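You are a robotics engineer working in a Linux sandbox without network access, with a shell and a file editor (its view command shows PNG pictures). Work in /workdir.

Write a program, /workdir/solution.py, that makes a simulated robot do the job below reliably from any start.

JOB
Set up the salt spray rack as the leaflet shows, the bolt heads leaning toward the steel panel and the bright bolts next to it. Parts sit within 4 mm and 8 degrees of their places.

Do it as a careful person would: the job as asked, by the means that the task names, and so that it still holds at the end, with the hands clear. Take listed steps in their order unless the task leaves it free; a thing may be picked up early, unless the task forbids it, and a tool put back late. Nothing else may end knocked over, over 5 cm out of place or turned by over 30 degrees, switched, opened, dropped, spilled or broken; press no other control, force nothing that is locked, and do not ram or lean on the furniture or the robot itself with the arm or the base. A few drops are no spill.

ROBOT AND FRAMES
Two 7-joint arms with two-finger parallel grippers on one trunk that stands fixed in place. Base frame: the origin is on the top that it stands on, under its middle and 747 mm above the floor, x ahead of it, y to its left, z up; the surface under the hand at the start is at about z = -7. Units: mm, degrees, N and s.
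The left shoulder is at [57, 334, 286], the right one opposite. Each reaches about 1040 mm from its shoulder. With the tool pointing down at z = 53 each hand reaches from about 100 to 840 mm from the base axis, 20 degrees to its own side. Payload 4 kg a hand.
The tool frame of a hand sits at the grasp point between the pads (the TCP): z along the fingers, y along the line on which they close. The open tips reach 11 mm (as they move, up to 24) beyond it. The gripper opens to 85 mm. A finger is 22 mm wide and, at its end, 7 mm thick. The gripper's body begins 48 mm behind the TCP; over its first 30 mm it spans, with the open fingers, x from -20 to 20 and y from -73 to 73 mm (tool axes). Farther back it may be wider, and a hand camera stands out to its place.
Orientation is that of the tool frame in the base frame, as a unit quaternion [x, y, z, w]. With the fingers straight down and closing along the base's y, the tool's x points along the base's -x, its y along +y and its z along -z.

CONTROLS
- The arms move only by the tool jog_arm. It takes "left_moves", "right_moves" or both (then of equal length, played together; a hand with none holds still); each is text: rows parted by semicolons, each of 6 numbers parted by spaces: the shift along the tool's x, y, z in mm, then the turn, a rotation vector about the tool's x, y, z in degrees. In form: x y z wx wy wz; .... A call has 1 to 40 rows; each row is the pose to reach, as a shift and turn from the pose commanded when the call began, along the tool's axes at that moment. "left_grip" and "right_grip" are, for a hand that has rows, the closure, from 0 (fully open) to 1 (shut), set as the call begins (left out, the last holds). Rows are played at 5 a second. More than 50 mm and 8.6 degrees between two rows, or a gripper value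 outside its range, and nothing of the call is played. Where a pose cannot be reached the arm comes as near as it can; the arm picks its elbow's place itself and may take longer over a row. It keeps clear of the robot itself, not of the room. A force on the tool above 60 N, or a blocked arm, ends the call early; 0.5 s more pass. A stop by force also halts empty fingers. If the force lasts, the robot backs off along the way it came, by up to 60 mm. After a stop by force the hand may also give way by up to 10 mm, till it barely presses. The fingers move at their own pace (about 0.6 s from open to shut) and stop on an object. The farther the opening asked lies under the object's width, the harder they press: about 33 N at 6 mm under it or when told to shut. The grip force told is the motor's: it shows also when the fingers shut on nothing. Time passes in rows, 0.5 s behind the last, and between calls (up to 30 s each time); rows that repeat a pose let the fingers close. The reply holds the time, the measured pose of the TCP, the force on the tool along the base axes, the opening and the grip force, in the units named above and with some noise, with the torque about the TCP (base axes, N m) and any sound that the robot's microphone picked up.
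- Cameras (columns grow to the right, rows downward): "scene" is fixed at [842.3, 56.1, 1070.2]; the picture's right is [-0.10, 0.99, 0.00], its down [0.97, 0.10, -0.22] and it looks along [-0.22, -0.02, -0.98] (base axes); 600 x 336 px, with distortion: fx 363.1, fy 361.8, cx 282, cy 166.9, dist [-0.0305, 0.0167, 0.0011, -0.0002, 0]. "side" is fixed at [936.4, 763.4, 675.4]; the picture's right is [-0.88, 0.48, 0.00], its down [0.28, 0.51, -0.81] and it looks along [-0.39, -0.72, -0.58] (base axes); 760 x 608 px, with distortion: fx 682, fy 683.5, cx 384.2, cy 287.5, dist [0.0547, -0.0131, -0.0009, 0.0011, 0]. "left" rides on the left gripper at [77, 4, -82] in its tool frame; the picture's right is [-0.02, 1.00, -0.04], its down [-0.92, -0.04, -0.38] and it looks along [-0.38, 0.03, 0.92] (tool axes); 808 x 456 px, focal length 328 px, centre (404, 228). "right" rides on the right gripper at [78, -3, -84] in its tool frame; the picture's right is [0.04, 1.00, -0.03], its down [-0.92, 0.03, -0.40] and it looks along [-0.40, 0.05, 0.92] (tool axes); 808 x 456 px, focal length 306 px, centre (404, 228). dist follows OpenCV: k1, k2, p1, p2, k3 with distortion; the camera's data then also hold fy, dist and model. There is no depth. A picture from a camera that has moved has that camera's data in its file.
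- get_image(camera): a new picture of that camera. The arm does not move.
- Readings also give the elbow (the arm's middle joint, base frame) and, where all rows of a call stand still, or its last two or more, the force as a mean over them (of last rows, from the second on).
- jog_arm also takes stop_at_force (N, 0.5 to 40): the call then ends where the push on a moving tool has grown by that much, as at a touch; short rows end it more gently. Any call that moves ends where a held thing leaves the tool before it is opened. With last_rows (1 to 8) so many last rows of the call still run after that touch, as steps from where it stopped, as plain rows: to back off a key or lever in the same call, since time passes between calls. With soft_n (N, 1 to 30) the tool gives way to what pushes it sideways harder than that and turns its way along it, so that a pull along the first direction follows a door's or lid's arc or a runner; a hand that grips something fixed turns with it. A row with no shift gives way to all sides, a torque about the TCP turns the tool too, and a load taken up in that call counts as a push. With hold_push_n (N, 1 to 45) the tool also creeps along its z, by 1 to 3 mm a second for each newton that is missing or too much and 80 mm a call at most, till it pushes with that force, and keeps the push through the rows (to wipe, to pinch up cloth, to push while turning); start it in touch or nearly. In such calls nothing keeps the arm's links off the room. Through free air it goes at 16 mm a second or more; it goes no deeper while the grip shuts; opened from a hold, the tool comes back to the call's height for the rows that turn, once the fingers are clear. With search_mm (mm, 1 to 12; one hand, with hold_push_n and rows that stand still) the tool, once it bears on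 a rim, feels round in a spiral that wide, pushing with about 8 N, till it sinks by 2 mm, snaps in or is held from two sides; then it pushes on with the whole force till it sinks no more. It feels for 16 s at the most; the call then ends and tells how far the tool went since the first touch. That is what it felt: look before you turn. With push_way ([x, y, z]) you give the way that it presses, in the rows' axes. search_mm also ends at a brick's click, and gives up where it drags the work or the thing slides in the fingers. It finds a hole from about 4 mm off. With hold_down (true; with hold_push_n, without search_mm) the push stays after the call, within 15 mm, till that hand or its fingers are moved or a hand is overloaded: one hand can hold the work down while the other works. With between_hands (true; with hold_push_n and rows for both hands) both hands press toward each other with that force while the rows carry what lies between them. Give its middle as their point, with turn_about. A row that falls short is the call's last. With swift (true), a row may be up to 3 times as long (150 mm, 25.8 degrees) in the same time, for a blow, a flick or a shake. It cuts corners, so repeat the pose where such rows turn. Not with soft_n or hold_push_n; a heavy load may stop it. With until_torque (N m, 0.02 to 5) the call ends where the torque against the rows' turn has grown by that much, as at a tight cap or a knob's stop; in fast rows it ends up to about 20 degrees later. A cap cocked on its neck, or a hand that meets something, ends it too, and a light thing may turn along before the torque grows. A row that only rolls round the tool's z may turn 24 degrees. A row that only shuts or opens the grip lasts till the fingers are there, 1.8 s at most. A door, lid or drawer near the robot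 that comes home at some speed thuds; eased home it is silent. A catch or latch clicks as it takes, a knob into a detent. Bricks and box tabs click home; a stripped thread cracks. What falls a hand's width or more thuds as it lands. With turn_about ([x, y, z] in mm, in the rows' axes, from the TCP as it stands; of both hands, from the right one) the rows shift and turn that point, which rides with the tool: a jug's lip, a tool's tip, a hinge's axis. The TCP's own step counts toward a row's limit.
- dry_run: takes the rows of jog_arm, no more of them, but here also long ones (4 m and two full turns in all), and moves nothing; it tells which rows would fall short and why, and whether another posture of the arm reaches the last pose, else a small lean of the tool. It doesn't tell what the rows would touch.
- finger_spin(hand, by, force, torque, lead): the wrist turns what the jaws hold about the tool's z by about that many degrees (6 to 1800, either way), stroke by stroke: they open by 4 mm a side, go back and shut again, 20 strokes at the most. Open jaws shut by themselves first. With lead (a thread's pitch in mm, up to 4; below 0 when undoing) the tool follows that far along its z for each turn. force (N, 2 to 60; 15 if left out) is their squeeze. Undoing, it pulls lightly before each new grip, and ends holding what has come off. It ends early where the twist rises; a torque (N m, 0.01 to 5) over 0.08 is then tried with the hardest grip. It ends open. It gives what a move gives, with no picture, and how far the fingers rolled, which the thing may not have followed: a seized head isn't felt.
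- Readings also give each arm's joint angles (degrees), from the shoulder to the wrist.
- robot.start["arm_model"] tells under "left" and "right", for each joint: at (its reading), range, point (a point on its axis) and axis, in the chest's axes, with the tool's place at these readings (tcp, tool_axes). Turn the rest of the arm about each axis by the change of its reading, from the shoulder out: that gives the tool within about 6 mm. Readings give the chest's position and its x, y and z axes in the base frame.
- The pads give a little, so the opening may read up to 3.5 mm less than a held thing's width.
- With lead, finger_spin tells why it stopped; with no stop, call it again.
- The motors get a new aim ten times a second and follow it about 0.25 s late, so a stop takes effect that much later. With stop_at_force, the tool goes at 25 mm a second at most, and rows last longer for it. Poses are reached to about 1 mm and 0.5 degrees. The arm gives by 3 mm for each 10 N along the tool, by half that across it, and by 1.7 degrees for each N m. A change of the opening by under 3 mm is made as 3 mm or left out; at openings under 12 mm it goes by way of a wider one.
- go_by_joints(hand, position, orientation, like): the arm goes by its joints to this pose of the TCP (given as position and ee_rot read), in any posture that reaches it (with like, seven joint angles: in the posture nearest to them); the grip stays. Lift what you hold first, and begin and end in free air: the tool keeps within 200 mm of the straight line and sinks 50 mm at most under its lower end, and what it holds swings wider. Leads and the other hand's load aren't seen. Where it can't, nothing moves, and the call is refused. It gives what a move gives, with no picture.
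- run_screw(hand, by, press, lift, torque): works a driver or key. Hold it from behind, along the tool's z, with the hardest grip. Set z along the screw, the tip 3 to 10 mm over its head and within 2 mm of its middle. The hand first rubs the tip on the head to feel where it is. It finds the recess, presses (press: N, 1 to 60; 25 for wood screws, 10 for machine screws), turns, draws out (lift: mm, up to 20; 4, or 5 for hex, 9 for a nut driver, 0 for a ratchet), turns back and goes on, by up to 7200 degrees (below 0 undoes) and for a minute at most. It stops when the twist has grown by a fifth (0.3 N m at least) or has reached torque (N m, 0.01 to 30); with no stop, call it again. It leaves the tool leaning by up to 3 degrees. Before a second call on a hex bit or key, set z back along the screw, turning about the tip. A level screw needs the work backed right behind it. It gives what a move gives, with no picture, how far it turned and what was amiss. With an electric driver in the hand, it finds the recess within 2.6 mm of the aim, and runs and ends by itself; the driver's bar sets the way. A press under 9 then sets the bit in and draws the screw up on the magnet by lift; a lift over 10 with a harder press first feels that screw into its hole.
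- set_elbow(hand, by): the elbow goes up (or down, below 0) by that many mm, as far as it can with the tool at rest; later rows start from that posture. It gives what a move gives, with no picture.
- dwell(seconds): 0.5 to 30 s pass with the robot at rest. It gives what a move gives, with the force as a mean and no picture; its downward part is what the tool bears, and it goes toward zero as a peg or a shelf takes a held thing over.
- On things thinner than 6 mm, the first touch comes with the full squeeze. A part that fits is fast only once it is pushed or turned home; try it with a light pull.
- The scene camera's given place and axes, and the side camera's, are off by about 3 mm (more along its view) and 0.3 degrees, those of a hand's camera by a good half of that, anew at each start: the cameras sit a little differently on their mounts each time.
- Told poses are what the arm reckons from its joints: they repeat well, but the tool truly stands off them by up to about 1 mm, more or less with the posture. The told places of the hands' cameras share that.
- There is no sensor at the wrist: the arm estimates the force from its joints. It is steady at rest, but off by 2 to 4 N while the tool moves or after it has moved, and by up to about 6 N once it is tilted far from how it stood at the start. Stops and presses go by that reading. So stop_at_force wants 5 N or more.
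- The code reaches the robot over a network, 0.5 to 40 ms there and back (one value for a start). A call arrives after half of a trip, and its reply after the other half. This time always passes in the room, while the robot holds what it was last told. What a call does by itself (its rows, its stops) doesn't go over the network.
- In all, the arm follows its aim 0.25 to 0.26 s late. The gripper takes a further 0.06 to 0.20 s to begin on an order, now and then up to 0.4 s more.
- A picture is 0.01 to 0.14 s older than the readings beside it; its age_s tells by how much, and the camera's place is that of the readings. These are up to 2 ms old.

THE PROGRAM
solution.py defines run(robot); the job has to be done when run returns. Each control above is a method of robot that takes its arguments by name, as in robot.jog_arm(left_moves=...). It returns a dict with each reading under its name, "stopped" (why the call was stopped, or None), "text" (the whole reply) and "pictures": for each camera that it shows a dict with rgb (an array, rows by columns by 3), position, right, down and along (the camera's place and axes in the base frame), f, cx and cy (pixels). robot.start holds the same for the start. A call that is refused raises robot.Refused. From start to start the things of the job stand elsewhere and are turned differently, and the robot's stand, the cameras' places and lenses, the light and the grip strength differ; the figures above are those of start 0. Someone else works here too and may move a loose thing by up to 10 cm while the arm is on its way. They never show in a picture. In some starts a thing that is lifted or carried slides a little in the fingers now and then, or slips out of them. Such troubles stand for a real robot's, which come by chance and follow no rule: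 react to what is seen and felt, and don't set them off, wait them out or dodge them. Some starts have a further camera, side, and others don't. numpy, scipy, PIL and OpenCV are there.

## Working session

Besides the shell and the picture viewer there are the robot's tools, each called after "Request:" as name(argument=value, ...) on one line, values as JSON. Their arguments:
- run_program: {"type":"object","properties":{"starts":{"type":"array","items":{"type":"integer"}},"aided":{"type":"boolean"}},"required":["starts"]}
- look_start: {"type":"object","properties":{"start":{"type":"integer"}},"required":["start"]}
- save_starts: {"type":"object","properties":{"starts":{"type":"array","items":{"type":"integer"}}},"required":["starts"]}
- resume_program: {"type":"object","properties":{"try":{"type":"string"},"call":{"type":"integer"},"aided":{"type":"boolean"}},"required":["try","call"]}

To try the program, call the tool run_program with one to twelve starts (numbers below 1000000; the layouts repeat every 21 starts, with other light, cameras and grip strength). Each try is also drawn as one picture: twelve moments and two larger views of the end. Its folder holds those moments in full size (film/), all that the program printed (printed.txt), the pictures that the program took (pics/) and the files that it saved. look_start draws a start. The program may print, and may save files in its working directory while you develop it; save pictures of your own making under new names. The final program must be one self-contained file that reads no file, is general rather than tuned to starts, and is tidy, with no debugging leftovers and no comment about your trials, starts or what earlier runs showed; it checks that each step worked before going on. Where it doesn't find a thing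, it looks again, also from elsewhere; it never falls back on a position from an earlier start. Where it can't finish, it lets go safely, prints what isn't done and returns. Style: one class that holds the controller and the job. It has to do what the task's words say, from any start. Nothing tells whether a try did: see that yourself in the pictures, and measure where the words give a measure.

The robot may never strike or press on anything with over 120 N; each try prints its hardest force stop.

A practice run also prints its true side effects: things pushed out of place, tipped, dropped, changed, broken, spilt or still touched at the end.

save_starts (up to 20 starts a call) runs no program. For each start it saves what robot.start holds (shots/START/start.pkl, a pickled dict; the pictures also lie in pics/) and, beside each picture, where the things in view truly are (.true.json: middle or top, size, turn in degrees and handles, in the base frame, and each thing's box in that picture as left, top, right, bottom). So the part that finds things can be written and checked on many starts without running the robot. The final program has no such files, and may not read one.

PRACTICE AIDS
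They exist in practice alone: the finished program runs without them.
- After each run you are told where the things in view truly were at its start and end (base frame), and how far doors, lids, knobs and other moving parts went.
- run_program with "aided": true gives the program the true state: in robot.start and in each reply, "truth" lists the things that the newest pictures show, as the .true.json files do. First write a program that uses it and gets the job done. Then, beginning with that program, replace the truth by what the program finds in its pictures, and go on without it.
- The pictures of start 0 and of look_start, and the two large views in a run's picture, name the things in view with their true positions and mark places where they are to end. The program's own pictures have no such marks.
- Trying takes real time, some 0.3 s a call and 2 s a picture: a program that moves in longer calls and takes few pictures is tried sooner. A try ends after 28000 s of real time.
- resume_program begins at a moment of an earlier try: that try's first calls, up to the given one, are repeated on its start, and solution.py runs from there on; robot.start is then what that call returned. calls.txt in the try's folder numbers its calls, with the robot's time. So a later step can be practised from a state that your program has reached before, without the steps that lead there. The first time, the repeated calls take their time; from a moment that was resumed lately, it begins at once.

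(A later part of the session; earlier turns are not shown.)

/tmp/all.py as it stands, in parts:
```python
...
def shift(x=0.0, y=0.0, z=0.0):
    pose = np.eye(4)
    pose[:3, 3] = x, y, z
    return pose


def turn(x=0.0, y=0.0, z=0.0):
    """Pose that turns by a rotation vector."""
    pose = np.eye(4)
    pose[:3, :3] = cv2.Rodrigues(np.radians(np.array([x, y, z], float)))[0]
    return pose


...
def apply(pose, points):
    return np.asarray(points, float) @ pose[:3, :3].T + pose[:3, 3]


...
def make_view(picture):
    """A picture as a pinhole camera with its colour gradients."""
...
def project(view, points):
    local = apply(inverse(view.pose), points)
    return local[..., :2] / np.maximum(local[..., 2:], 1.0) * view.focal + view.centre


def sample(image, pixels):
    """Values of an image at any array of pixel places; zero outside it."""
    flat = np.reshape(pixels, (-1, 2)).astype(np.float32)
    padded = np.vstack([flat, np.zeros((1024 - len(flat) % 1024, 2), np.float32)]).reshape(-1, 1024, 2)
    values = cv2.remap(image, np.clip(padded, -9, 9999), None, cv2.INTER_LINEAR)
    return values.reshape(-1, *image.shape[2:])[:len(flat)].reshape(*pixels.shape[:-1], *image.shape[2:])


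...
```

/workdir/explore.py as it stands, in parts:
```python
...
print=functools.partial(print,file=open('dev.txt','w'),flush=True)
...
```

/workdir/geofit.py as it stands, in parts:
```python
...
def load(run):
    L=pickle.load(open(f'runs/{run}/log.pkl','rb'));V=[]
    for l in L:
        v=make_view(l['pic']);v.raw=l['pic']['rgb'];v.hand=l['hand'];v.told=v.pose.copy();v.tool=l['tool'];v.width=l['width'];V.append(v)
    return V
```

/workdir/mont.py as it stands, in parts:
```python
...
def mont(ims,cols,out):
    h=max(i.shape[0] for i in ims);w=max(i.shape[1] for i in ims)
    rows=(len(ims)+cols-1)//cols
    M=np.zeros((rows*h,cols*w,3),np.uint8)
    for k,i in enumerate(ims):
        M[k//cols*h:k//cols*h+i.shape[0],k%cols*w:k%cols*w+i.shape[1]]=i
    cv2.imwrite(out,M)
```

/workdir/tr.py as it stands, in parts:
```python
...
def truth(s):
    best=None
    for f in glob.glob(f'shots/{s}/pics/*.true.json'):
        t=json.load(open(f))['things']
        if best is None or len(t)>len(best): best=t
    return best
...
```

```bash
cd /workdir && cat src/g_arm.py src/h_control.py
```

```text
# ---------------------------------------------------------------- the arms' reach and paths

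UPPER_ARM, FOREARM, WRIST_TO_TCP = 421.0, 314.5, 309.5
ROW_SHIFT, ROW_TURN = 42.0, 8.0
ELBOW_OUT = 15.0


def shoulder(hand):
    return np.array([57.0, 334.0 * SIDE[hand], 286.0])


def posture(hand, tool):
    """The arm with its elbow up: the span from shoulder to wrist, and the wrist's bend and roll."""
    wrist = tool[:3, 3] - WRIST_TO_TCP * tool[:3, 2]
    span, way = length(wrist - shoulder(hand)), unit(wrist - shoulder(hand))
    along = np.clip((UPPER_ARM ** 2 - FOREARM ** 2 + span ** 2) / (2 * span), 0, UPPER_ARM - 0.1)
    up = turn(*way * -SIDE[hand] * ELBOW_OUT)[:3, :3] @ unit(Z - way * way[2])
    elbow = shoulder(hand) + along * way + np.sqrt(UPPER_ARM ** 2 - along ** 2) * up
    x, y, z = unit(wrist - elbow) @ tool[:3, :3]
    return Record(span=span, bend=np.degrees(np.arccos(z)), roll=SIDE[hand] * np.degrees(np.arctan2(-y, x)),
                  elbow=elbow, wrist=wrist)


def strain(hand, tool):
    """Zero for a comfortable pose, about one near a joint's end, infinite beyond."""
    arm = posture(hand, tool)
    loads = np.maximum([(arm.span - 660) / 68, (360 - arm.span) / 95, (arm.bend - 96) / 17, (40 - arm.bend) / 22,
                        (abs(arm.roll) - 105) / 48], 0)
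    return np.sum(loads ** 2) if loads.max() <= 1 else np.inf


def line(start, goal, pace=ROW_SHIFT):
    """Poses along a straight move."""
    step = to_step(inverse(start) @ goal)
    count = int(max(length(step[:3]) / pace, length(step[3:]) / ROW_TURN)) + 1
    return [start @ to_pose(step * k / count) for k in range(1, count + 1)]


def sweep(hand, start, goal, roll):
    """Poses along a move that swings round the shoulder and turns the wrist, now at roll, the way that it can go."""
    (lean0, yaw0), (lean1, yaw1) = lean_and_yaw(start), lean_and_yaw(goal)
    ends = [complex(*(pose[:2, 3] - shoulder(hand)[:2])) for pose in (start, goal)]
    bearing = np.angle(ends[1] / ends[0])
    wanted = np.degrees(bearing) - SIDE[hand] * (posture(hand, goal).roll - roll)
    spin = yaw1 - yaw0 + 360 * np.round((wanted - yaw1 + yaw0) / 360)
    rise, stretch = goal[2, 3] - start[2, 3], abs(ends[1]) - abs(ends[0])
    way = length([bearing * max(abs(ends[0]), abs(ends[1])), stretch, rise])
    count = int(max(way / ROW_SHIFT, (abs(spin) + length(lean1 - lean0)) / ROW_TURN)) + 1
    path = []
    for t in np.arange(1, count + 1) / count:
        spot = (abs(ends[0]) + t * stretch) * np.exp(1j * (np.angle(ends[0]) + t * bearing))
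        position = np.r_[shoulder(hand)[:2] + (spot.real, spot.imag), start[2, 3] + t * rise]
        path.append(tool_pose(position, lean0 + t * (lean1 - lean0), yaw0 + t * spin))
    return path


def room(hand, tools, width, bodies, limit):
    """The least clearance, up to a limit, that the gripper and the forearm have at any of the poses."""
    shape = gripper(round(width))
    points = np.vstack([apply(tool, shape.skin) for tool in tools])
    gaps = distances(points, bodies, limit + 20) - np.tile(shape.margin, len(tools))
    arms = [posture(hand, tool) for tool in tools]
    forearm = np.vstack([np.linspace(arm.wrist, arm.elbow, 8) for arm in arms])
    return min(gaps.min(), distances(forearm, bodies, limit + 75).min() - 75, limit)


# ---------------------------------------------------------------- the robot at work

FINGER_PLAY = 12.0
LOOK_BACK, LOOK_CLOSE = 85.0, 35.0


class RackBuilder:
    """Drives the arms, keeps a model of the bench up to date and puts the rack together."""

    def __init__(self, robot):
        self.robot = robot
        self.state = dict(robot.start)
        self.aim = {hand: self.reading(hand) for hand in HANDS}
        self.aim_checks = {hand: 1 for hand in HANDS}
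        self.true_to_told = {hand: np.eye(4) for hand in HANDS}
        self.fixed_cameras = [name for name in robot.start["pictures"] if name not in HANDS]
        self.brackets, self.mounts, self.greys = {}, {}, {}
        self.kit, self.scale = np.eye(4), USUAL_SCALE
        self.ground, self.fixtures, self.leaflet = [], [], []
        self.posts = [(robot_posts(), np.eye(4))]
        self.kinds, self.parts, self.seated = {}, [], {}
        self.load = None

    # ------------------------------------------------------------ moving

    def reading(self, hand):
        pose = shift(*self.state[hand + "_position"])
        pose[:3, :3] = Rotation.from_quat(self.state[hand + "_ee_rot"]).as_matrix()
        return pose

    def opening(self, hand):
        return float(np.clip(self.state[hand + "_grip_width"], 0, FULL_WIDTH))

    def tool(self, hand):
        return inverse(self.true_to_told[hand]) @ self.aim[hand]

    def play(self, hand, path, width=None, **options):
        """Moves the tool through poses; true if nothing stopped it."""
        if width is not None:
            options[hand + "_grip"] = float(np.clip(1 - width / FULL_WIDTH, 0, 1))
        for first in range(0, len(path), 20):
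            goals = [self.true_to_told[hand] @ pose for pose in path[first:first + 20]]
            rows = [to_step(inverse(self.aim[hand]) @ goal) for goal in goals]
            options[hand + "_moves"] = "; ".join(" ".join(f"{value:.3f}" for value in row) for row in rows)
            self.state.update(self.robot.jog_arm(**options))
            # Rows count from the commanded pose, which the readings give only on average.
            miss = to_step(inverse(goals[-1]) @ self.reading(hand))
            lost = self.state["stopped"] or "hold_push_n" in options or length(miss[:3]) > 4 or length(miss[3:]) > 2
            self.aim_checks[hand] = 1 if lost else min(self.aim_checks[hand] + 1, 6)
            pressed = "stop_at_force" in options and not lost
            self.aim[hand] = goals[-1] if pressed else goals[-1] @ to_pose(miss / self.aim_checks[hand])
            logmove(self, hand, rows, miss, options)  #dev
            if self.state["stopped"]:
                return False
        return True

    def move(self, hand, goal, pace=ROW_SHIFT, **options):
        return self.play(hand, line(self.tool(hand), goal, pace) + [goal], **options)

    def bodies(self, without=None):
        """Everything known on the bench, as shapes with their poses."""
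        held = self.load.part if self.load else None
        parts = [part for part in self.parts if part is not without and part is not held]
        return self.ground + self.fixtures + self.posts + self.leaflet + [(part.kind.shape, part.pose) for part in parts]

    def hand_body(self, hand):
        return gripper(round(self.opening(hand))), self.tool(hand)

    def travel(self, hand, goal, width=None):
        """Goes up, across at the lowest height that clears everything, and down."""
        start, roll = self.tool(hand), self.state[hand + "_joint angles"][6]
        bodies, widest = self.bodies(), max(width or 0, self.opening(hand))
        routes = []
        for height in np.arange(min(start[2, 3], goal[2, 3], 400), 460, 20):
            ends = [shift(z=max(height - pose[2, 3], 0)) @ pose for pose in (start, goal)]
            across = ends[:1] + sweep(hand, *ends, roll)
            fine = across + [a @ to_pose(to_step(inverse(a) @ b) / 2) for a, b in zip(across, across[1:])]
            gap = room(hand, fine, widest, bodies, 20)
            if self.load and self.load.hand == hand:
                carried = np.vstack([apply(tool @ self.load.grip, self.load.part.kind.shape.skin) for tool in fine])
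                gap = min(gap, distances(carried, bodies, 20).min())
            routes.append((gap, line(start, ends[0], 25) + across[1:] + line(ends[1], goal, 25)))
            if gap >= 20:
                break
        path = max(routes, key=lambda route: route[0])[1]
        other = OTHER[hand]
        if room(hand, path, widest, [self.hand_body(other)], 60) < 60 and not self.is_parked(other):
            self.park(other)
        return self.play(hand, path, width)

    def parking(self, hand):
        return tool_pose([380, 520 * SIDE[hand], 330], np.zeros(3), 100 * SIDE[hand])

    def is_parked(self, hand):
        return length((self.tool(hand) - self.parking(hand))[:3, 3]) < 30

    def park(self, hand):
        start = self.tool(hand)
        high = shift(z=max(self.parking(hand)[2, 3] - start[2, 3], 0)) @ start
        roll = self.state[hand + "_joint angles"][6]
        self.play(hand, line(start, high) + sweep(hand, high, self.parking(hand), roll))

    # ------------------------------------------------------------ seeing

    def take_view(self, camera, picture=None):
        view = make_view(picture or self.robot.get_image(camera=camera)["pictures"][camera])
        if camera not in self.brackets:
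            self.brackets[camera] = inverse(self.reading(camera)) @ view.pose if camera in HANDS else np.eye(4)
            self.mounts[camera], self.greys[camera] = self.brackets[camera], tint(np.full(3, 140.0))
        view.camera, view.grey, view.told = camera, self.greys[camera], view.pose @ inverse(self.brackets[camera])
        view.carrier, view.pose = view.told, view.told @ self.mounts[camera]
        hands = [self.hand_body(hand) for hand in HANDS if hand != camera]
        if camera in HANDS:
            hands.append((gripper(round(self.opening(camera))).fingers, view.carrier))
        view.clear[silhouette(view, hands, 3)] = 0
        view.number = self.robot.count  #dev
        return view

    def look(self, hand):
        """A picture from a hand, with the arm's small error taken out by the kit's own edges."""
        view = self.take_view(hand)
        anchors = self.ground + self.fixtures
        others = self.bodies()[len(anchors):]
        if self.load and self.load.hand == hand:
            others.append((self.load.part.kind.shape, view.told @ self.load.grip))
        found = fit(anchors, view.told, [0.6] * 3 + [0.04] * 3, [view], others, (4, 3, 2, 2))
        log('   look', hand, view.number, found.step, found.hits, found.counts)  #dev
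        self.true_to_told[hand] = found.motion
        view.carrier = inverse(found.motion) @ view.told
        view.pose = view.carrier @ self.mounts[hand]
        return view

    def go_to_see(self, target, earlier=(), distance=300, hands=HANDS):
        """Brings a hand's camera over a point, from another side than the earlier views; gives that hand."""
        options, bodies = [], self.bodies()
        for tilt, bearing in product((8, 20, 32), range(0, 360, 45)):
            ray = (turn(z=bearing) @ turn(y=tilt))[:3, 2]
            eye = target + distance * ray
            apart = min([angle(ray, view.pose[:3, 3] - target) for view in earlier], default=90)
            poor = max(38 - apart, 0) / 10 + tilt / 100 + 2 * hidden([target + 60 * ray], eye, bodies, 5)[0]
            for hand, yaw in product(hands, range(0, 360, 30)):
                tool = turn(z=yaw) @ FINGERS_DOWN
                tool = turn(*swing(tool[:3, :3] @ GAZE, -ray)) @ tool
                tool = placed(tool, eye - tool[:3, :3] @ self.mounts[hand][:3, 3])
                way = to_step(inverse(self.tool(hand)) @ tool)
                options.append((poor + strain(hand, tool) + length(way[:3]) / 1000 + length(way[3:]) / 300, hand, tool))
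        for cost, hand, tool in sorted(options, key=lambda option: option[0]):
            if cost < np.inf and room(hand, [tool], FULL_WIDTH, bodies, 25) >= 25:
                self.travel(hand, tool, FULL_WIDTH)
                return hand
        return None

    def calibrate(self, views, reaches):
        for hand in HANDS:
            self.mounts[hand] = fit_mount(self.brackets[hand], self.state[hand + "_grip_width"],
                                          [view for view in views if view.camera == hand])
        self.mounts.update({camera: np.eye(4) for camera in self.fixed_cameras})
        for view in views:
            view.carrier, view.pose = view.told, view.told @ self.mounts[view.camera]
        self.kit, self.scale = adjust(self.kit, self.scale, self.mounts, views, reaches)
        self.ground = [(finish(ground(), self.scale), self.kit)]
        self.fixtures = [(finish(fixtures(), self.scale), self.kit)]
        log('kit', to_step(self.kit), self.scale, [to_step(self.mounts[h] @ inverse(self.brackets[h])) for h in HANDS])  #dev

    def on_kit(self, pose):
        """A pose on the nominal kit, in the base frame."""
        return self.kit @ placed(pose, pose[:3, 3] * self.scale)

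    def survey(self):
        """Pictures of the whole bench from both hands."""
        views = []
        for hand in HANDS:
            for x, y, count in ((60, 70, 1), (170, 300, 2), (-30, 370, 2)):
                target, own = self.on_kit(shift(x, y * SIDE[hand], 20))[:3, 3], []
                for _ in range(count):
                    chosen = self.go_to_see(target, own, hands=[hand]) or self.go_to_see(target, own)
                    own += [self.look(chosen)] if chosen else []
                views += own
        return views

    def find_kit(self):
        views = [self.take_view(camera, picture) for camera, picture in self.robot.start["pictures"].items()]
        score, self.kit = find_mat(views)
        self.calibrate(views, (14, 12, 10, 8, 6, 4, 3, 2))
        self.leaflet = [(finish(moved(block([(-115, -8), (-310, 262), (-380, 262), (-380, -8)], -330, 330), turn(x=90))), self.kit)]
        views += self.survey()
        self.calibrate(views, (8, 6, 4, 3, 2, 2))
        self.balance_colours(views)
        return views

    def balance_colours(self, views):
        base = apply(self.kit, np.array(list(product(range(-60, 80, 6), range(-140, 141, 6), [BASE_LEVEL]))) * self.scale)
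        for camera in {view.camera for view in views}:
            seen = [sample(view.rgb, pixels)[sample(view.clear, pixels) > 0]
                    for view in views if view.camera == camera for pixels in [project(view, base)]]
            if sum(map(len, seen)):
                self.greys[camera][:] = np.median(tint(np.vstack(seen)), axis=0)

    def bench(self):
        """A grid of points on whatever a part could lie on: table, mat or base."""
        x, y = np.meshgrid(np.arange(-400, 340, 4), np.arange(-660, 660, 4), indexing="ij")
        z = np.full(x.shape, TABLE_LEVEL)
        for ((x0, y0), _, (x1, y1), _), height in ((MAT, 0), (BASE, BASE_LEVEL)):
            z[(x0 < x) & (x < x1) & (y0 < y) & (y < y1)] = height
        return apply(self.kit, np.dstack([x, y, z]) * self.scale)

    def detect(self, kind, count, views, near=None, radius=np.inf):
        """Poses of up to so many parts of a kind, besides those already known."""
        known, found = self.bodies(), []
        core = np.array([point for _, point in kind.probes])

        def consider(starts):
            starts = [start for start in starts if near is None or length((start[:3, 3] - near)[:2]) < radius]
            for start in starts[:5 + 3 * count]:
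                if sum(each.quality > SURE_MATCH for each in found) >= count:
                    break
                result = fit_loose(kind, start, views, known)
                points = apply(result.pose, core)
                log('   cand', kind.name, apply(start, kind.middle).round(), apply(result.pose, kind.middle).round(), 'tilt', round(angle(result.pose[:3, 2], Z)), result.match, result.counts.sum(), np.mean(distances(points, known, 5) < -1), result.quality)  #dev
                rivals = [each for each in found if np.mean(distances(points, [(kind.shape, each.pose)], 9) < 3) > 0.2]
                if (np.mean(distances(points, known, 5) < -1) < 0.55
                        and result.quality > max([each.quality for each in rivals], default=FAIR_MATCH)):
                    found[:] = [each for each in found if all(each is not rival for rival in rivals)] + [result]

        consider([self.kit @ home for home in kind.homes])
        if sum(each.quality > SURE_MATCH for each in found) < count:
            consider(likely_poses(kind, colour_evidence(views, kind, known[len(self.ground):]), self.bench(), self.kit))
        return [each.pose for each in sorted(found, key=lambda each: -each.quality)[:count]]
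```

```bash
cd /workdir && cat src/i_handle.py src/z_dev.py x_first.py lib.py ed.py build.py
```

```text
    # ------------------------------------------------------------ choosing a grasp

    def effort(self, hand, tool):
        """The arm's strain at a pose and on the way there and away."""
        return max(strain(hand, pose) for pose in (tool, tool @ shift(z=-LOOK_BACK), shift(z=50) @ tool))

    def finger_room(self, hand, tool, width, bodies):
        gap = room(hand, [tool], width + FINGER_PLAY, bodies, 8)
        if gap > 0:
            approach = [tool @ shift(z=-back) for back in (20, 45, LOOK_BACK)]
            gap = min(gap, room(hand, [tool], width, bodies, 8), room(hand, approach, width + FINGER_PLAY, bodies, 8))
        return gap

    def best_way(self, hand, kind, poses, grasp, bodies, drop=0.0, limit=np.inf):
        """The easiest of some equivalent poses of a part for a grasp, and how far short of it the hand must stay."""
        best = Record(cost=limit, pose=None)
        for cost, pose in sorted(((self.effort(hand, pose @ grasp.tool), pose) for pose in poses), key=lambda way: way[0]):
            if cost >= best.cost:
                break
            short, gap = 0.0, self.finger_room(hand, pose @ grasp.tool, grasp.width, bodies)
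            while gap < 1.2 and short + 1.5 - gap <= drop:
                short += 1.5 - gap
                gap = self.finger_room(hand, pose @ shift(z=short) @ grasp.tool, grasp.width, bodies)
            cost += (1 - gap / 8) ** 2 + short / 20
            if gap > 0.3 and cost < best.cost:
                best = Record(cost=cost, pose=pose, short=short)
        return best if best.pose is not None else None

    def plan(self, part, goal):
        """The hand and the grasp that take a part to a pose with the least strain and the most room."""
        kind, bodies, best = part.kind, self.bodies(without=part), None
        for grasp, hand in product(kind.grasps, HANDS):
            limit = (best.cost if best else np.inf) - grasp.cost - (part.pose[1, 3] * SIDE[hand] < self.kit[1, 3] * SIDE[hand]) * 0.3
            take = self.best_way(hand, kind, [part.pose @ twin for twin in kind.twins], grasp, bodies, 0, limit)
            put = take and self.best_way(hand, kind, [goal @ twin for twin in kind.twins], grasp, bodies, kind.drop,
                                         limit - take.cost)
            if put:
                best = Record(cost=grasp.cost + take.cost + put.cost + (part.pose[1, 3] * SIDE[hand] < self.kit[1, 3] * SIDE[hand]) * 0.3, hand=hand, grasp=grasp, take=take, put=put)
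        log('  plan', kind.name, best and (best.hand, np.round([best.cost, best.grasp.cost, best.take.cost, best.put.cost, best.put.short], 2)))  #dev
        return best

    # ------------------------------------------------------------ taking and seating

    def follow(self, part, views):
        """Refines a part's pose from close views; false if it isn't where it was."""
        kind, others = part.kind, self.bodies(without=part)
        found = fit([(kind.shape, part.pose)], shift(*apply(part.pose, kind.middle)), (2, 2, 0.7, 1.5, 1.5, 6), views,
                    others, (7, 5, 3, 2, 2))
        colour = colour_match(kind, found.pose, views, others)
        log('   follow', kind.name, found.step, found.match, found.hits, found.counts, colour)  #dev
        if found.hits[-1] < FAIR_MATCH * found.counts[-1] or colour < 0.3:
            return False
        part.pose = found.pose
        return True

    def pick(self, part, plan):
        """Looks at a part twice on the way in, grips it and draws it out of wherever it stands."""
        hand, grasp, views = plan.hand, plan.grasp, []
        part.pose = plan.take.pose
        self.travel(hand, part.pose @ grasp.tool @ shift(z=-LOOK_BACK), grasp.width + FINGER_PLAY)
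        for back in (LOOK_BACK, LOOK_CLOSE):
            self.move(hand, part.pose @ grasp.tool @ shift(z=-back))
            views.append(self.look(hand))
            if not self.follow(part, views):
                return False
        if not self.move(hand, part.pose @ grasp.tool, stop_at_force=8):
            self.move(hand, self.tool(hand) @ shift(z=-LOOK_BACK))
            return False
        off = to_step(inverse(self.reading(hand)) @ self.true_to_told[hand] @ part.pose @ grasp.tool)
        self.play(hand, [self.tool(hand)] * 3, grasp.width - 10)
        grip = to_pose(off * (1, 0, 1, 0, 1, 0)) @ inverse(grasp.tool)
        self.load = Record(hand=hand, part=part, grip=grip, width=grasp.width)
        log('   gripped', grasp.width, self.opening(hand), off)  #dev
        way_out = part.pose[:3, 2] if part.kind.name == "panel" else Z
        if abs(self.opening(hand) - grasp.width) < 5 and self.move(hand, shift(*28 * way_out) @ self.tool(hand), 6):
            return True
        self.release(hand)
        return False

    def release(self, hand):
        self.play(hand, [self.tool(hand)] * 3, self.load.width + FINGER_PLAY)
        self.load = None
        self.move(hand, self.tool(hand) @ shift(z=-60), 12)

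    def check_grip(self):
        """Measures how the part sits in the fingers; false if it is not there."""
        load = self.load
        view = self.look(load.hand)
        pads = view.carrier @ shift(z=fingertip(load.width) - 8)
        body, others = [(load.part.kind.shape, view.carrier @ load.grip)], self.bodies()
        found = fit(body, pads, (0.4, 0.3, 0.4, 0.4, 1, 0.4), [view], others, (4, 3, 2, 2))
        slid = fit(body, pads, (4, 0.5, 4, 1, 8, 1), [view], others, (14, 10, 7, 5, 3, 2, 2))
        log('   grip', found.step, found.match, found.counts, '| slid', slid.step, slid.match)  #dev
        if slid.match > found.match + 0.06:
            found = slid
        load.grip = inverse(view.carrier) @ found.pose
        return found.match > 0.3

    def height_over(self, goal):
        """How far the held part is from a pose, along that pose's axis."""
        hand = self.load.hand
        return (inverse(goal) @ inverse(self.true_to_told[hand]) @ self.reading(hand) @ self.load.grip)[2, 3]

    def seat(self, put):
        """Carries the held part over its seat, lowers it in by touch and lets it go."""
        load, goal = self.load, put.pose
        hand, kind = load.hand, load.part.kind

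        def over(height):
            return goal @ shift(z=height) @ inverse(load.grip)

        self.travel(hand, over(kind.entry + 25))
        for height in (25, 7):
            self.move(hand, over(kind.entry + height))
            self.check_grip()
        self.move(hand, over(put.short), 2, stop_at_force=6)
        log('   down', self.height_over(goal), 'entry', kind.entry, 'short', put.short)  #dev
        if self.height_over(goal) > put.short + 2:
            way = [float(value) for value in -goal[:3, 2] @ self.tool(hand)[:3, :3]]
            self.play(hand, [self.tool(hand)] * 2, hold_push_n=10, search_mm=3, push_way=way)
            log('   searched', self.height_over(goal))  #dev
        load.part.pose = goal
        self.release(hand)

    def seat_pose(self, name, place):
        """Where a part belongs; place counts along the kit's y, for bars along its x."""
        if name.endswith("bolt"):
            bar = self.seated["bar", 1 if name == "bright bolt" else -1]
            return bar.pose @ turn(y=SLOPE) @ shift(0, 48 * place * self.scale, -38 * self.scale)
        if name == "funnel":
            return self.seated["tube", place].pose @ shift(z=84.8 * self.scale)
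        return self.on_kit({"plate": shift(0, 85 * place, 4), "bar": shift(30 * place, 0, 82.8),
                            "panel": PANEL_CLIP @ shift(z=6), "tube": shift(0, 126.5 * place, 4)}[name])


import pickle, time, traceback
np.set_printoptions(suppress=True, precision=2, linewidth=220)
_out = open('dev.txt', 'w') if not globals().get('REPLAY') else None
def log(*a):
    print(*[round(float(x), 3) if isinstance(x, (float, np.floating)) else x for x in a], file=_out, flush=True)
def logmove(s, hand, rows, miss, options):
    st = s.state; arm = posture(hand, s.reading(hand))
    way = unit(arm.wrist - shoulder(hand)); up = unit(Z - way * way[2]); e = np.array(st[hand + '_elbow']) - shoulder(hand)
    sw = SIDE[hand] * np.degrees(np.arctan2(e @ np.cross(up, way), e @ up))
    q = st[hand + '_joint angles']
    log('      #%d %s n%d' % (s.robot.count, hand[0], len(rows)), 'd', rows[-1][:3].round(1), 'miss', miss.round(1), 'F', st[hand + '_ft_force'], 'w', st[hand + '_grip_width'],
        'j6 %d/%d j7 %d/%d sw %d sp %d' % (q[5], arm.bend, q[6], arm.roll, sw, arm.span), {k: v for k, v in options.items() if 'moves' not in k and 'grip' not in k and k != 'push_way'} or '',
        'STOP ' + str(st['stopped']) if st['stopped'] else '', 'SHORT' if not st['stopped'] and (length(miss[:3]) > 4 or length(miss[3:]) > 2) else '', s.robot.extra or '')
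class Tape:
    def __init__(s, robot):
        s.r = robot; s.start = robot.start; s.Refused = robot.Refused; s.count = 0; s.extra = None; s.tape = [('start', {}, s.strip(robot.start))]; s.spent = 0
    def strip(s, o):
        o = dict(o); o['pictures'] = {c: {k: v for k, v in p.items() if k != 'rgb'} for c, p in o.get('pictures', {}).items()}; return o
    def __getattr__(s, name):
        def call(**k):
            t = time.time(); s.count += 1
            try: o = getattr(s.r, name)(**k)
            except s.Refused as e:
                log('REFUSED', name, e); s.tape.append((name, k, None)); raise
            s.spent += time.time() - t
            s.extra = {a: b for a, b in o.items() if a not in s.start and 'allow' not in a}
            s.tape.append((name, k, s.strip(o))); return o
        return call
def run(robot):
    tape = Tape(robot); t = time.time()
    try: main(tape)
    except Exception:
        log(traceback.format_exc()); print(traceback.format_exc()[-600:])
    finally:
        log('calls', tape.count, 'real', time.time() - t, 'in robot', tape.spent)
        pickle.dump(tape.tape, open('tape.pkl', 'wb'))
def main(robot):
    b = RackBuilder(robot); V = b.find_kit(); b.leaflet = []; b.kinds = part_kinds(b.scale)
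    for n, c in zip(b.kinds, (1,2,1,2,2,2,3,3)):
        b.parts += [Record(kind=b.kinds[n], pose=p) for p in b.detect(b.kinds[n], c, V, *((b.on_kit(shift(-250))[:3,3],220) if n=='leaflet' else ()))]
    for n, places in (('plate',(1,-1)),('bar',(-1,1)),('black bolt',(1,0,-1)),('bright bolt',(1,0,-1)),('panel',(0,)),('tube',(1,-1)),('funnel',(1,-1))):
        for place, part in zip(places, sorted([p for p in b.parts if p.kind.name == n], key=lambda p: -p.pose[1,3])):
            log('==', n, place, robot.count); goal = b.seat_pose(n, place); plan = b.plan(part, goal)
            b.seated[n, place] = part
            if plan and b.pick(part, plan):
                b.seat(plan.put); b.follow(part, [b.look(plan.hand)]); log('   RESULT', to_step(inverse(plan.put.pose) @ part.pose))
import pickle,json,os,sys,glob,time
os.environ.setdefault('OMP_NUM_THREADS','1')
_s=''.join(open(_f).read() for _f in sorted(glob.glob('/workdir/src/[a-y]_*.py')));open('/tmp/all.py','w').write(_s);exec(compile(_s,'/tmp/all.py','exec'))
from mont import mont
import tr
np.set_printoptions(suppress=True,precision=2,linewidth=200)
def log(*a): print(*a)
def draw(view,items,box=None,k=3,others=(),pad=12):
    im=np.ascontiguousarray(getattr(view,'raw',view.rgb)[...,::-1]).astype(np.uint8)
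    if box is None:
        P=np.vstack([project(view,apply(p,s.corners)) for s,p in items]);box=np.r_[np.maximum(P.min(0)-pad,0),np.minimum(P.max(0)+pad,im.shape[1::-1])].astype(int)
    if isinstance(box,int): box=(0,0,im.shape[1],im.shape[0])
    x0,y0,x1,y1=box
    if x1-x0<5 or y1-y0<5: return np.zeros((5,5,3),np.uint8)
    if k>20: k=k/max(x1-x0,y1-y0)
    im=cv2.resize(im[y0:y1,x0:x1],None,fx=k,fy=k,interpolation=cv2.INTER_CUBIC)
    if items:
      for u in project(view,visible_edges(view,items,others)[0]):
        cv2.circle(im,tuple((((u-[x0,y0]+.5)*k-.5)*16).astype(int).tolist()),16,(255,0,255),-1,cv2.LINE_AA,4)
    return im
def truekit(st):
    T=tr.truth(st);o,ex,ey,L=tr.frame(T);s=L/430;a=np.degrees(np.arctan2(ex[1],ex[0]))
    return shift(o[0],o[1],o[2]-47*s)@turn(z=a)@shift(x=5*s),s
REPLAY=True
exec(compile(open('/workdir/src/z_dev.py').read(),'z_dev','exec'))
class End(Exception): pass
class Replay:
    """feeds the recorded replies of a run"""
    class Refused(Exception): pass
    def __init__(s,run,upto=10**9):
        s.dir=glob.glob(f'/workdir/runs/{run}')[0];s.tape=pickle.load(open(s.dir+'/tape.pkl','rb'));s.count=0;s.extra=None;s.upto=upto;s.files=sorted(glob.glob(s.dir+'/pics/*.png'),key=lambda f:int(os.path.basename(f).split('_')[0]))[len(s.tape[0][2]['pictures']):];s.file=dict(zip([i for i,t in enumerate(s.tape) if i and t[2] and t[2]['pictures']],s.files));s.start=s.reply(0);s.number=int(s.dir.split('start')[-1].split('_')[0])
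    def reply(s,n):
        o=dict(s.tape[n][2]);o['pictures']={c:dict(p,rgb=cv2.imread(s.file[n] if n else f'{s.dir}/pics/000_{c}.png')[...,::-1]) for c,p in o['pictures'].items()};return o
    def __getattr__(s,name):
        def call(**k):
            s.count+=1
            if s.count>=min(len(s.tape),s.upto+1) or s.tape[s.count][0]!=name: raise End(f'{s.count} {name}')
            return s.reply(s.count)
        return call
def sub(f,*pairs):
    f='/workdir/src/'+f+'.py';s=open(f).read()
    for a,b in zip(pairs[::2],pairs[1::2]):
        assert s.count(a)==1,(f,a,s.count(a)); s=s.replace(a,b)
    open(f,'w').write(s)
def put(f,name,text):
    """replace a def (top-level or method) by text"""
    import re
    f='/workdir/src/'+f+'.py';s=open(f).read()
    m=re.search(r'^( *)def '+name+r'\(',s,re.M);ind=len(m.group(1))
    e=re.compile(r'\n+(?= {0,%d}\S)'%ind).search(s,m.end());e=e.start()+1 if e else len(s)
    open(f,'w').write(s[:m.start()]+text.strip('\n')+'\n'+s[e:] if text else s[:m.start()]+s[e:].lstrip('\n'))
import sys,glob,re
# build.py [final | tail.py]
src=''.join(open(f).read() for f in sorted(glob.glob('/workdir/src/[a-y]_*.py')))
if sys.argv[1:]==['final']:
    src=''.join(l for l in src.splitlines(True) if '#dev' not in l)
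else:
    src=src.replace('def run(robot):','def main(robot):')+open('/workdir/src/z_dev.py').read()+''.join(open(f).read() for f in sys.argv[1:])
compile(src,'solution.py','exec');open('/workdir/solution.py','w').write(src);print(len(src.splitlines()),'lines')
```

View /workdir/start0/pics/000_side.png

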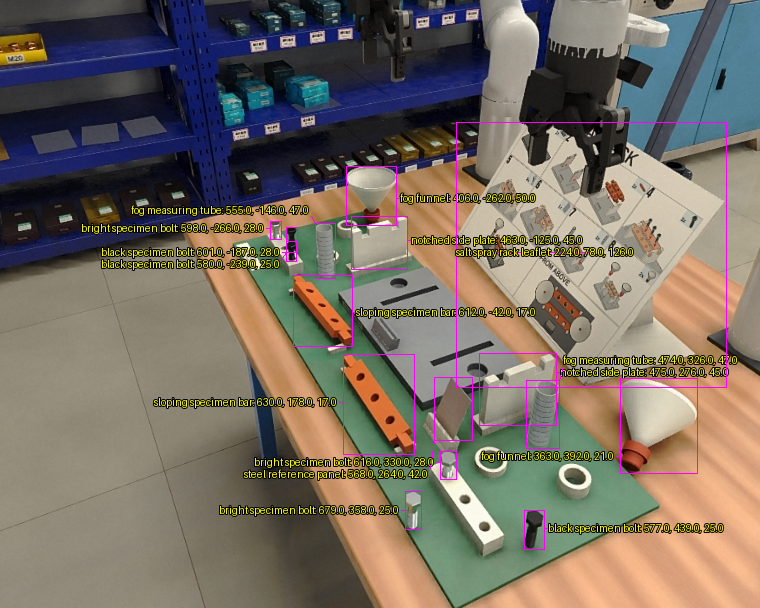

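```bash
cd /workdir && ls runs runs/008_start8 runs/008_start8/film && cat tr.py mont.py t6.py t4.py && cat shots/0/pics/*side*.true.json | head -c 5000
```

```text
runs:
003_start1
004_start1
004_start8
005_start1
005_start8
006_start1
007_start0
007_start10
007_start13
007_start15
007_start18
007_start2
007_start20
008_start8

runs/008_start8:
calls.txt
dev.txt
film
film.png
pics
printed.txt
solution.py
tape.pkl

runs/008_start8/film:
00_0s.png
01_26s.png
02_52s.png
03_77s.png
04_103s.png
05_127s.png
06_161s.png
07_195s.png
08_244s.png
09_302s.png
10_358s.png
11_423s.png
import json,numpy as np,glob
def truth(s):
    best=None
    for f in glob.glob(f'shots/{s}/pics/*.true.json'):
        t=json.load(open(f))['things']
        if best is None or len(t)>len(best): best=t
    return best
def frame(T):
    P=[np.array(t['centre']) for t in T if 'plate' in t['name']]
    P.sort(key=lambda p:p[1])
    o=(P[0]+P[1])/2; ey=P[1]-P[0]; L=np.linalg.norm(ey); ey/=L
    ex=np.array([ey[1],-ey[0],0])
    return o,ex,ey,L
import sys,cv2,numpy as np
def mont(ims,cols,out):
    h=max(i.shape[0] for i in ims);w=max(i.shape[1] for i in ims)
    rows=(len(ims)+cols-1)//cols
    M=np.zeros((rows*h,cols*w,3),np.uint8)
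    for k,i in enumerate(ims):
        M[k//cols*h:k//cols*h+i.shape[0],k%cols*w:k%cols*w+i.shape[1]]=i
    cv2.imwrite(out,M)
from lib import *
import lib
for st in map(int,sys.argv[1:]):
    b=RackBuilder(Replay(f'007_start{st}'));b.kit,b.scale,V,P=pickle.load(open(f'/tmp/sv{st}.pkl','rb'));b.kinds=part_kinds(b.scale);lib.log=lambda*a:0
    b.parts=[Record(kind=b.kinds[p.kind.name],pose=p.pose) for p in P];b.ground=[(finish(ground(),b.scale),b.kit)];b.fixtures=[(finish(fixtures(),b.scale),b.kit)];o=[];t=time.time()
    for n, places in (('plate',(1,-1)),('bar',(-1,1)),('black bolt',(1,0,-1)),('bright bolt',(1,0,-1)),('panel',(0,)),('tube',(1,-1)),('funnel',(1,-1))):
        o.append('|'+n[:3])
        for place, part in zip(places, sorted([p for p in b.parts if p.kind.name == n], key=lambda p: -p.pose[1,3])):
            goal=b.seat_pose(n,place);p=b.plan(part,goal);b.seated[n,place]=part;part.pose=goal
            o.append(f'{p.hand[0]}{p.cost:.1f}/{p.grasp.cost**.5*40:.0f}' if p else 'NONE')
    print(st,*o,round(time.time()-t))
from lib import *
import lib
for st in map(int,sys.argv[2:]):
    r=Replay(f'007_start{st}');b=RackBuilder(r);lib.log=lambda*a:0
    V=b.find_kit();b.leaflet=[];t0=time.time();b.kinds=part_kinds(b.scale);T=tr.truth(st);C=[];lib.log=lambda*a:C.append(a)
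    out=[]
    for n,c in dict(zip(b.kinds,(1,2,1,2,2,2,3,3))).items():
        k=b.kinds[n];C.clear();t=time.time()
        hints={'plate':[shift(-5,215,3),shift(-5,-215,3)],'panel':[shift(110.7,205,6.2)@turn(y=-20)]}.get(n,[])
        P=b.detect(k,c,V,*((b.on_kit(shift(-250))[:3,3],220) if n=='leaflet' else ()));o=f'{n}[{len(C)} {time.time()-t:.0f}s]'
        tt=[t for t in T if all(w in t['name'] for w in n.split())]
        for p in P:
            b.parts.append(Record(kind=k,pose=p));m=apply(p,k.middle);q=max(a[-1] for a in C if length(a[3]-m)<1)
            if tt: t=min(tt,key=lambda t:length(m-t['centre']));o+=f" {length(m-t['centre']):.0f}:{q:.2f}"
        o+=' MISSING'*(len(P)<c)+' f%.2f'%max([a[-1] for a in C if min([length(a[3]-t['centre']) for t in tt],default=0)>8],default=0);out.append(o)
        if n in sys.argv[1]:
            for a in C: log(*a)
    print(st,' | '.join(out));pickle.dump((b.kit,b.scale,V,b.parts),open(f'/tmp/sv{st}.pkl','wb'))
{"time_s": 0.0, "things": [{"name": "notched side plate", "centre": [463.0, -125.0, 45.0], "size": [11.0, 103.0, 82.0], "yaw": 88.0, "tilt": 0, "foot_top_z": [4.0, 86.0], "box": [351, 216, 407, 269]}, {"name": "sloping specimen bar", "centre": [612.0, -42.0, 17.0], "size": [186.0, 32.0, 22.0], "yaw": -88.0, "tilt": 0, "foot_top_z": [5.0, 28.0], "box": [293, 275, 352, 346]}, {"name": "bright specimen bolt", "centre": [598.0, -266.0, 28.0], "size": [17.0, 19.0, 49.0], "yaw": 88.0, "tilt": 0, "foot_top_z": [4.0, 53.0], "box": [270, 221, 281, 239]}, {"name": "bright specimen bolt", "centre": [679.0, 358.0, 25.0], "size": [17.0, 19.0, 49.0], "yaw": 25.0, "tilt": 0, "foot_top_z": [1.0, 50.0], "box": [405, 491, 421, 529]}, {"name": "bright specimen bolt", "centre": [616.0, 330.0, 28.0], "size": [17.0, 19.0, 49.0], "yaw": 157.0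, "tilt": 0, "foot_top_z": [4.0, 53.0], "box": [440, 451, 456, 479]}, {"name": "fog measuring tube", "centre": [555.0, -146.0, 47.0], "size": [28.0, 28.0, 93.0], "yaw": -85.0, "tilt": 0, "foot_top_z": [1.0, 94.0], "box": [315, 223, 335, 278]}, {"name": "fog funnel", "centre": [406.0, -262.0, 50.0], "size": [93.0, 89.0, 99.0], "yaw": 164.0, "tilt": 0, "foot_top_z": [1.0, 100.0], "box": [346, 166, 396, 225]}, {"name": "notched side plate", "centre": [475.0, 276.0, 45.0], "size": [11.0, 103.0, 82.0], "yaw": 88.0, "tilt": 0, "foot_top_z": [4.0, 86.0], "box": [479, 353, 556, 425]}, {"name": "sloping specimen bar", "centre": [630.0, 178.0, 17.0], "size": [186.0, 32.0, 22.0], "yaw": 88.0, "tilt": 0, "foot_top_z": [5.0, 28.0], "box": [343, 354, 414, 454]}, {"name": "black specimen bolt", "centre": [601.0, -187.0, 28.0], "size": [17.0, 19.0, 49.0], "yaw": -80.0, "tilt": 0, "foot_top_z": [4.0, 53.0], "box": [286, 241, 296, 261]}, {"name": "black specimen bolt", "centre": [580.0, -239.0, 25.0], "size": [17.0, 19.0, 49.0], "yaw": -98.0, "tilt": 0, "foot_top_z": [1.0, 50.0], "box": [286, 227, 297, 252]}, {"name": "black specimen bolt", "centre": [577.0, 439.0, 25.0], "size": [17.0, 19.0, 49.0], "yaw": 133.0, "tilt": 0, "foot_top_z": [1.0, 50.0], "box": [524, 510, 544, 549]}, {"name": "fog measuring tube", "centre": [474.0, 326.0, 47.0], "size": [28.0, 28.0, 93.0], "yaw": -116.0, "tilt": 0, "foot_top_z": [1.0, 94.0], "box": [526, 380, 559, 448]}, {"name": "fog funnel", "centre": [363.0, 392.0, 21.0], "size": [93.0, 89.0, 99.0], "yaw": 118.0, "tilt": 70, "foot_top_z": [-38.0, 79.0], "box": [620, 378, 697, 473]}, {"name": "steel reference panel", "centre": [568.0, 264.0, 42.0], "size": [47.0, 1.0, 75.0], "yaw": 88.0, "tilt": 20, "foot_top_z": [7.0, 77.0], "box": [434, 377, 472, 440]}, {"name":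 "salt spray rack leaflet", "centre": [224.0, 78.0, 126.0], "size": [420.0, 193.0, 265.0], "yaw": 82.0, "tilt": 0, "foot_top_z": [-7.0, 259.0], "box": [456, 122, 726, 387]}]}
```

```bash
cd /workdir && ls v *.png *.py 2>/dev/null | head -80; ls runs/003_start1/pics runs/004_start1/pics runs/006_start1/pics | head -120; cat runs/008_start8/printed.txt | head -30
```

```text
build.py
crop.py
ed.py
explore.py
g2.py
geofit.py
lib.py
mont.py
show.py
solution.py
t1.py
t2.py
t3.py
t4.py
t5.py
t6.py
t7.py
t8.py
tr.py
x_first.py
x_survey.py

v:
a.png
b.png
c.png
m0.png
m1.png
m2.png
m3.png
runs/003_start1/pics:
000_left.json
000_left.png
000_right.json
000_right.png
000_scene.json
000_scene.png
000_side.json
000_side.png
002_right.json
002_right.png
004_right.json
004_right.png
007_right.json
007_right.png
009_right.json
009_right.png
011_right.json
011_right.png
013_right.json
013_right.png
015_right.json
015_right.png
018_right.json
018_right.png
020_right.json
020_right.png
022_right.json
022_right.png
025_right.json
025_right.png
027_right.json
027_right.png
030_left.json
030_left.png
032_left.json
032_left.png
034_left.json
034_left.png
037_left.json
037_left.png
039_left.json
039_left.png
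041_left.json
041_left.png
043_left.json
043_left.png
045_left.json
045_left.png
048_left.json
048_left.png
050_left.json
050_left.png
052_left.json
052_left.png
054_left.json
054_left.png
056_left.json
056_left.png

runs/004_start1/pics:
000_left.json
000_left.png
000_right.json
000_right.png
000_scene.json
000_scene.png
000_side.json
000_side.png
005_right.json
005_right.png
008_right.json
008_right.png
012_right.json
012_right.png
015_right.json
015_right.png
019_right.json
019_right.png
022_right.json
022_right.png
026_right.json
026_right.png
029_right.json
029_right.png
033_right.json
033_right.png
037_right.json
037_right.png
042_right.json
042_right.png
047_right.json
047_right.png
051_right.json
051_right.png
054_right.json
054_right.png
059_right.json
059_right.png
064_right.json
064_right.png
068_right.json
068_right.png
071_right.json
071_right.png
075_right.json
075_right.png
079_right.json
079_right.png

runs/006_start1/pics:
000_left.json
000_left.png
000_right.json
000_right.png
000_scene.json
000_scene.png
000_side.json
000_side.png
003_right.json
```

```bash
cd /workdir && cat > t9.py <<'E'
from lib import *
ims=[]
for st in (0,1,5,9,12,15):
    S=pickle.load(open(f'shots/{st}/start.pkl','rb'));T=tr.truth(st);t=[t for t in T if 'leaflet' in t['name']][0]
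    P=shift(t['centre'][0],t['centre'][1],t['foot_top_z'][0])@turn(z=(t['yaw']%180)-90)
    best=None
    for c,p in S['pictures'].items():
        v=make_view(p);v.rgb=p['rgb'].astype(np.float32) if 'dist' not in p else v.rgb
        u,w=np.meshgrid(np.linspace(-210,210,520),np.linspace(1,0,380))
        X3=apply(P,np.stack([96.5-151.5*w,u,262*w],-1));px=project(v,X3);im=sample(v.rgb,px)
        a=cv2.contourArea(px[[0,0,-1,-1],[0,-1,-1,0]].astype(np.float32))*(im.sum(-1)>0).mean()**6
        if best is None or a>best[0]: best=a,im
    ims.append(best[1][...,::-1].astype(np.uint8))
mont(ims,3,'v/a.png')
E
python3 t9.py
```

```text
Traceback (most recent call last):
  File "/workdir/t9.py", line 4, in <module>
    S=pickle.load(open(f'shots/{st}/start.pkl','rb'));T=tr.truth(st);t=[t for t in T if 'leaflet' in t['name']][0]
                                                                       ~~~~~~~~~~~~~~~~~~~~~~~~~~~~~~~~~~~~~~~~^^^
IndexError: list index out of range
```

View /workdir/v/a.png

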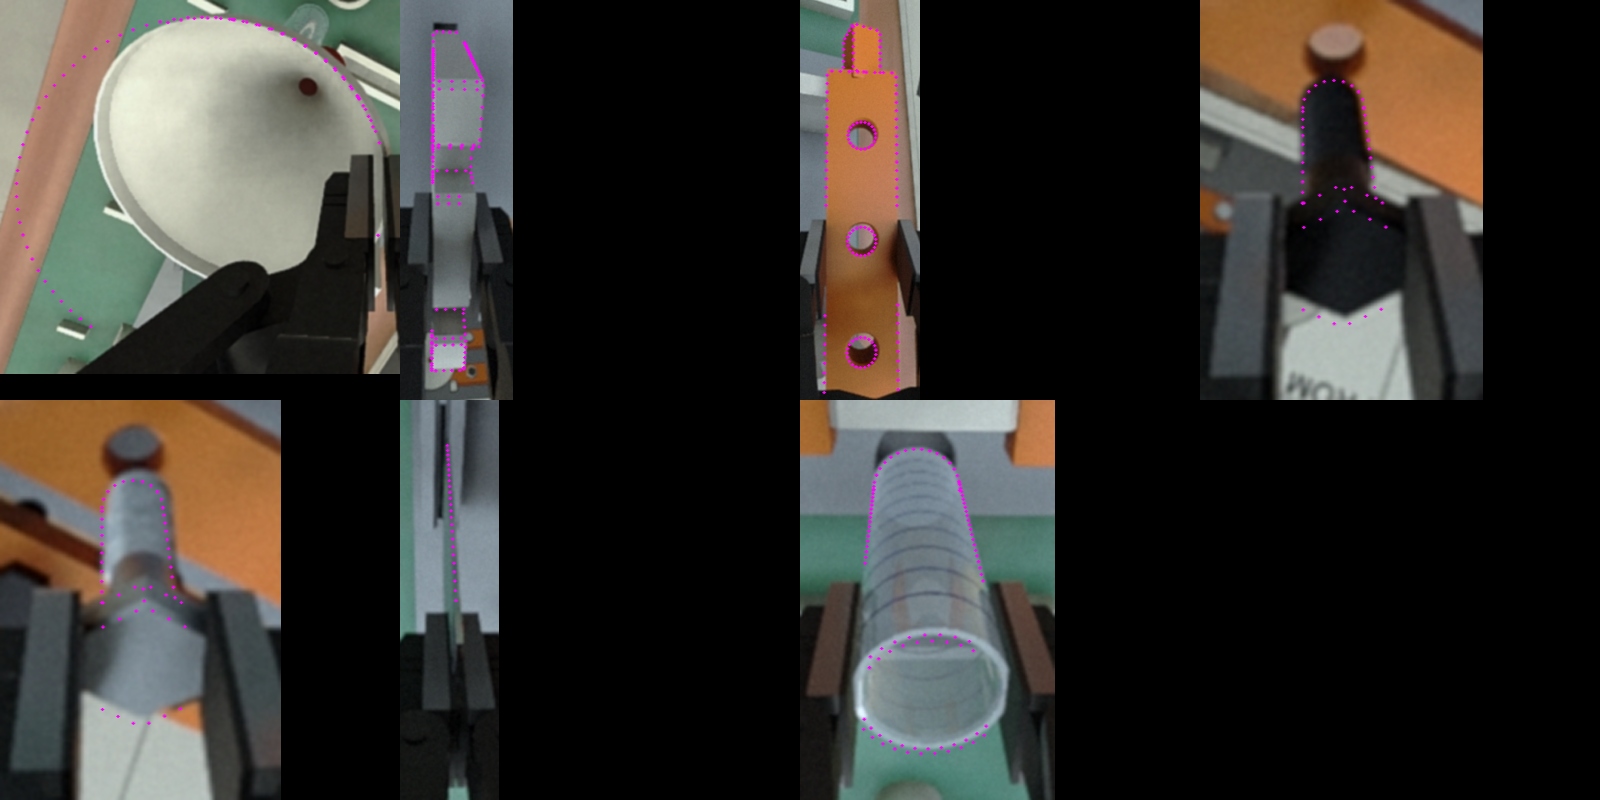

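```bash
cd /workdir && cat > t9.py <<'E'
from lib import *
ims=[]
for st in range(40):
    S=pickle.load(open(f'shots/{st}/start.pkl','rb'));T=sum([json.load(open(f))['things'] for f in glob.glob(f'shots/{st}/pics/*.true.json')],[]);t=[t for t in T if 'leaflet' in t['name']]
    if not t: continue
    t=t[0]
    P=shift(t['centre'][0],t['centre'][1],t['foot_top_z'][0])@turn(z=(t['yaw']%180)-90)
    best=None
    for c,p in S['pictures'].items():
        v=make_view(p);v.rgb=p['rgb'].astype(np.float32) if 'dist' not in p else v.rgb
        u,w=np.meshgrid(np.linspace(-210,210,520),np.linspace(1,0,380))
        X3=apply(P,np.stack([96.5-151.5*w,u,262*w],-1));px=project(v,X3);im=sample(v.rgb,px)
        a=cv2.contourArea(px[[0,0,-1,-1],[0,-1,-1,0]].astype(np.float32))*(im.sum(-1)>150).mean()**6
        if best is None or a>best[0]: best=a,im,st
    ims.append(best)
ims.sort(key=lambda b:-b[0]);print([b[2] for b in ims[:6]])
mont([b[1][...,::-1].astype(np.uint8) for b in ims[:6]],3,'v/a.png')
E
python3 t9.py
```

```text
[37, 28, 16, 26, 36, 5]
```

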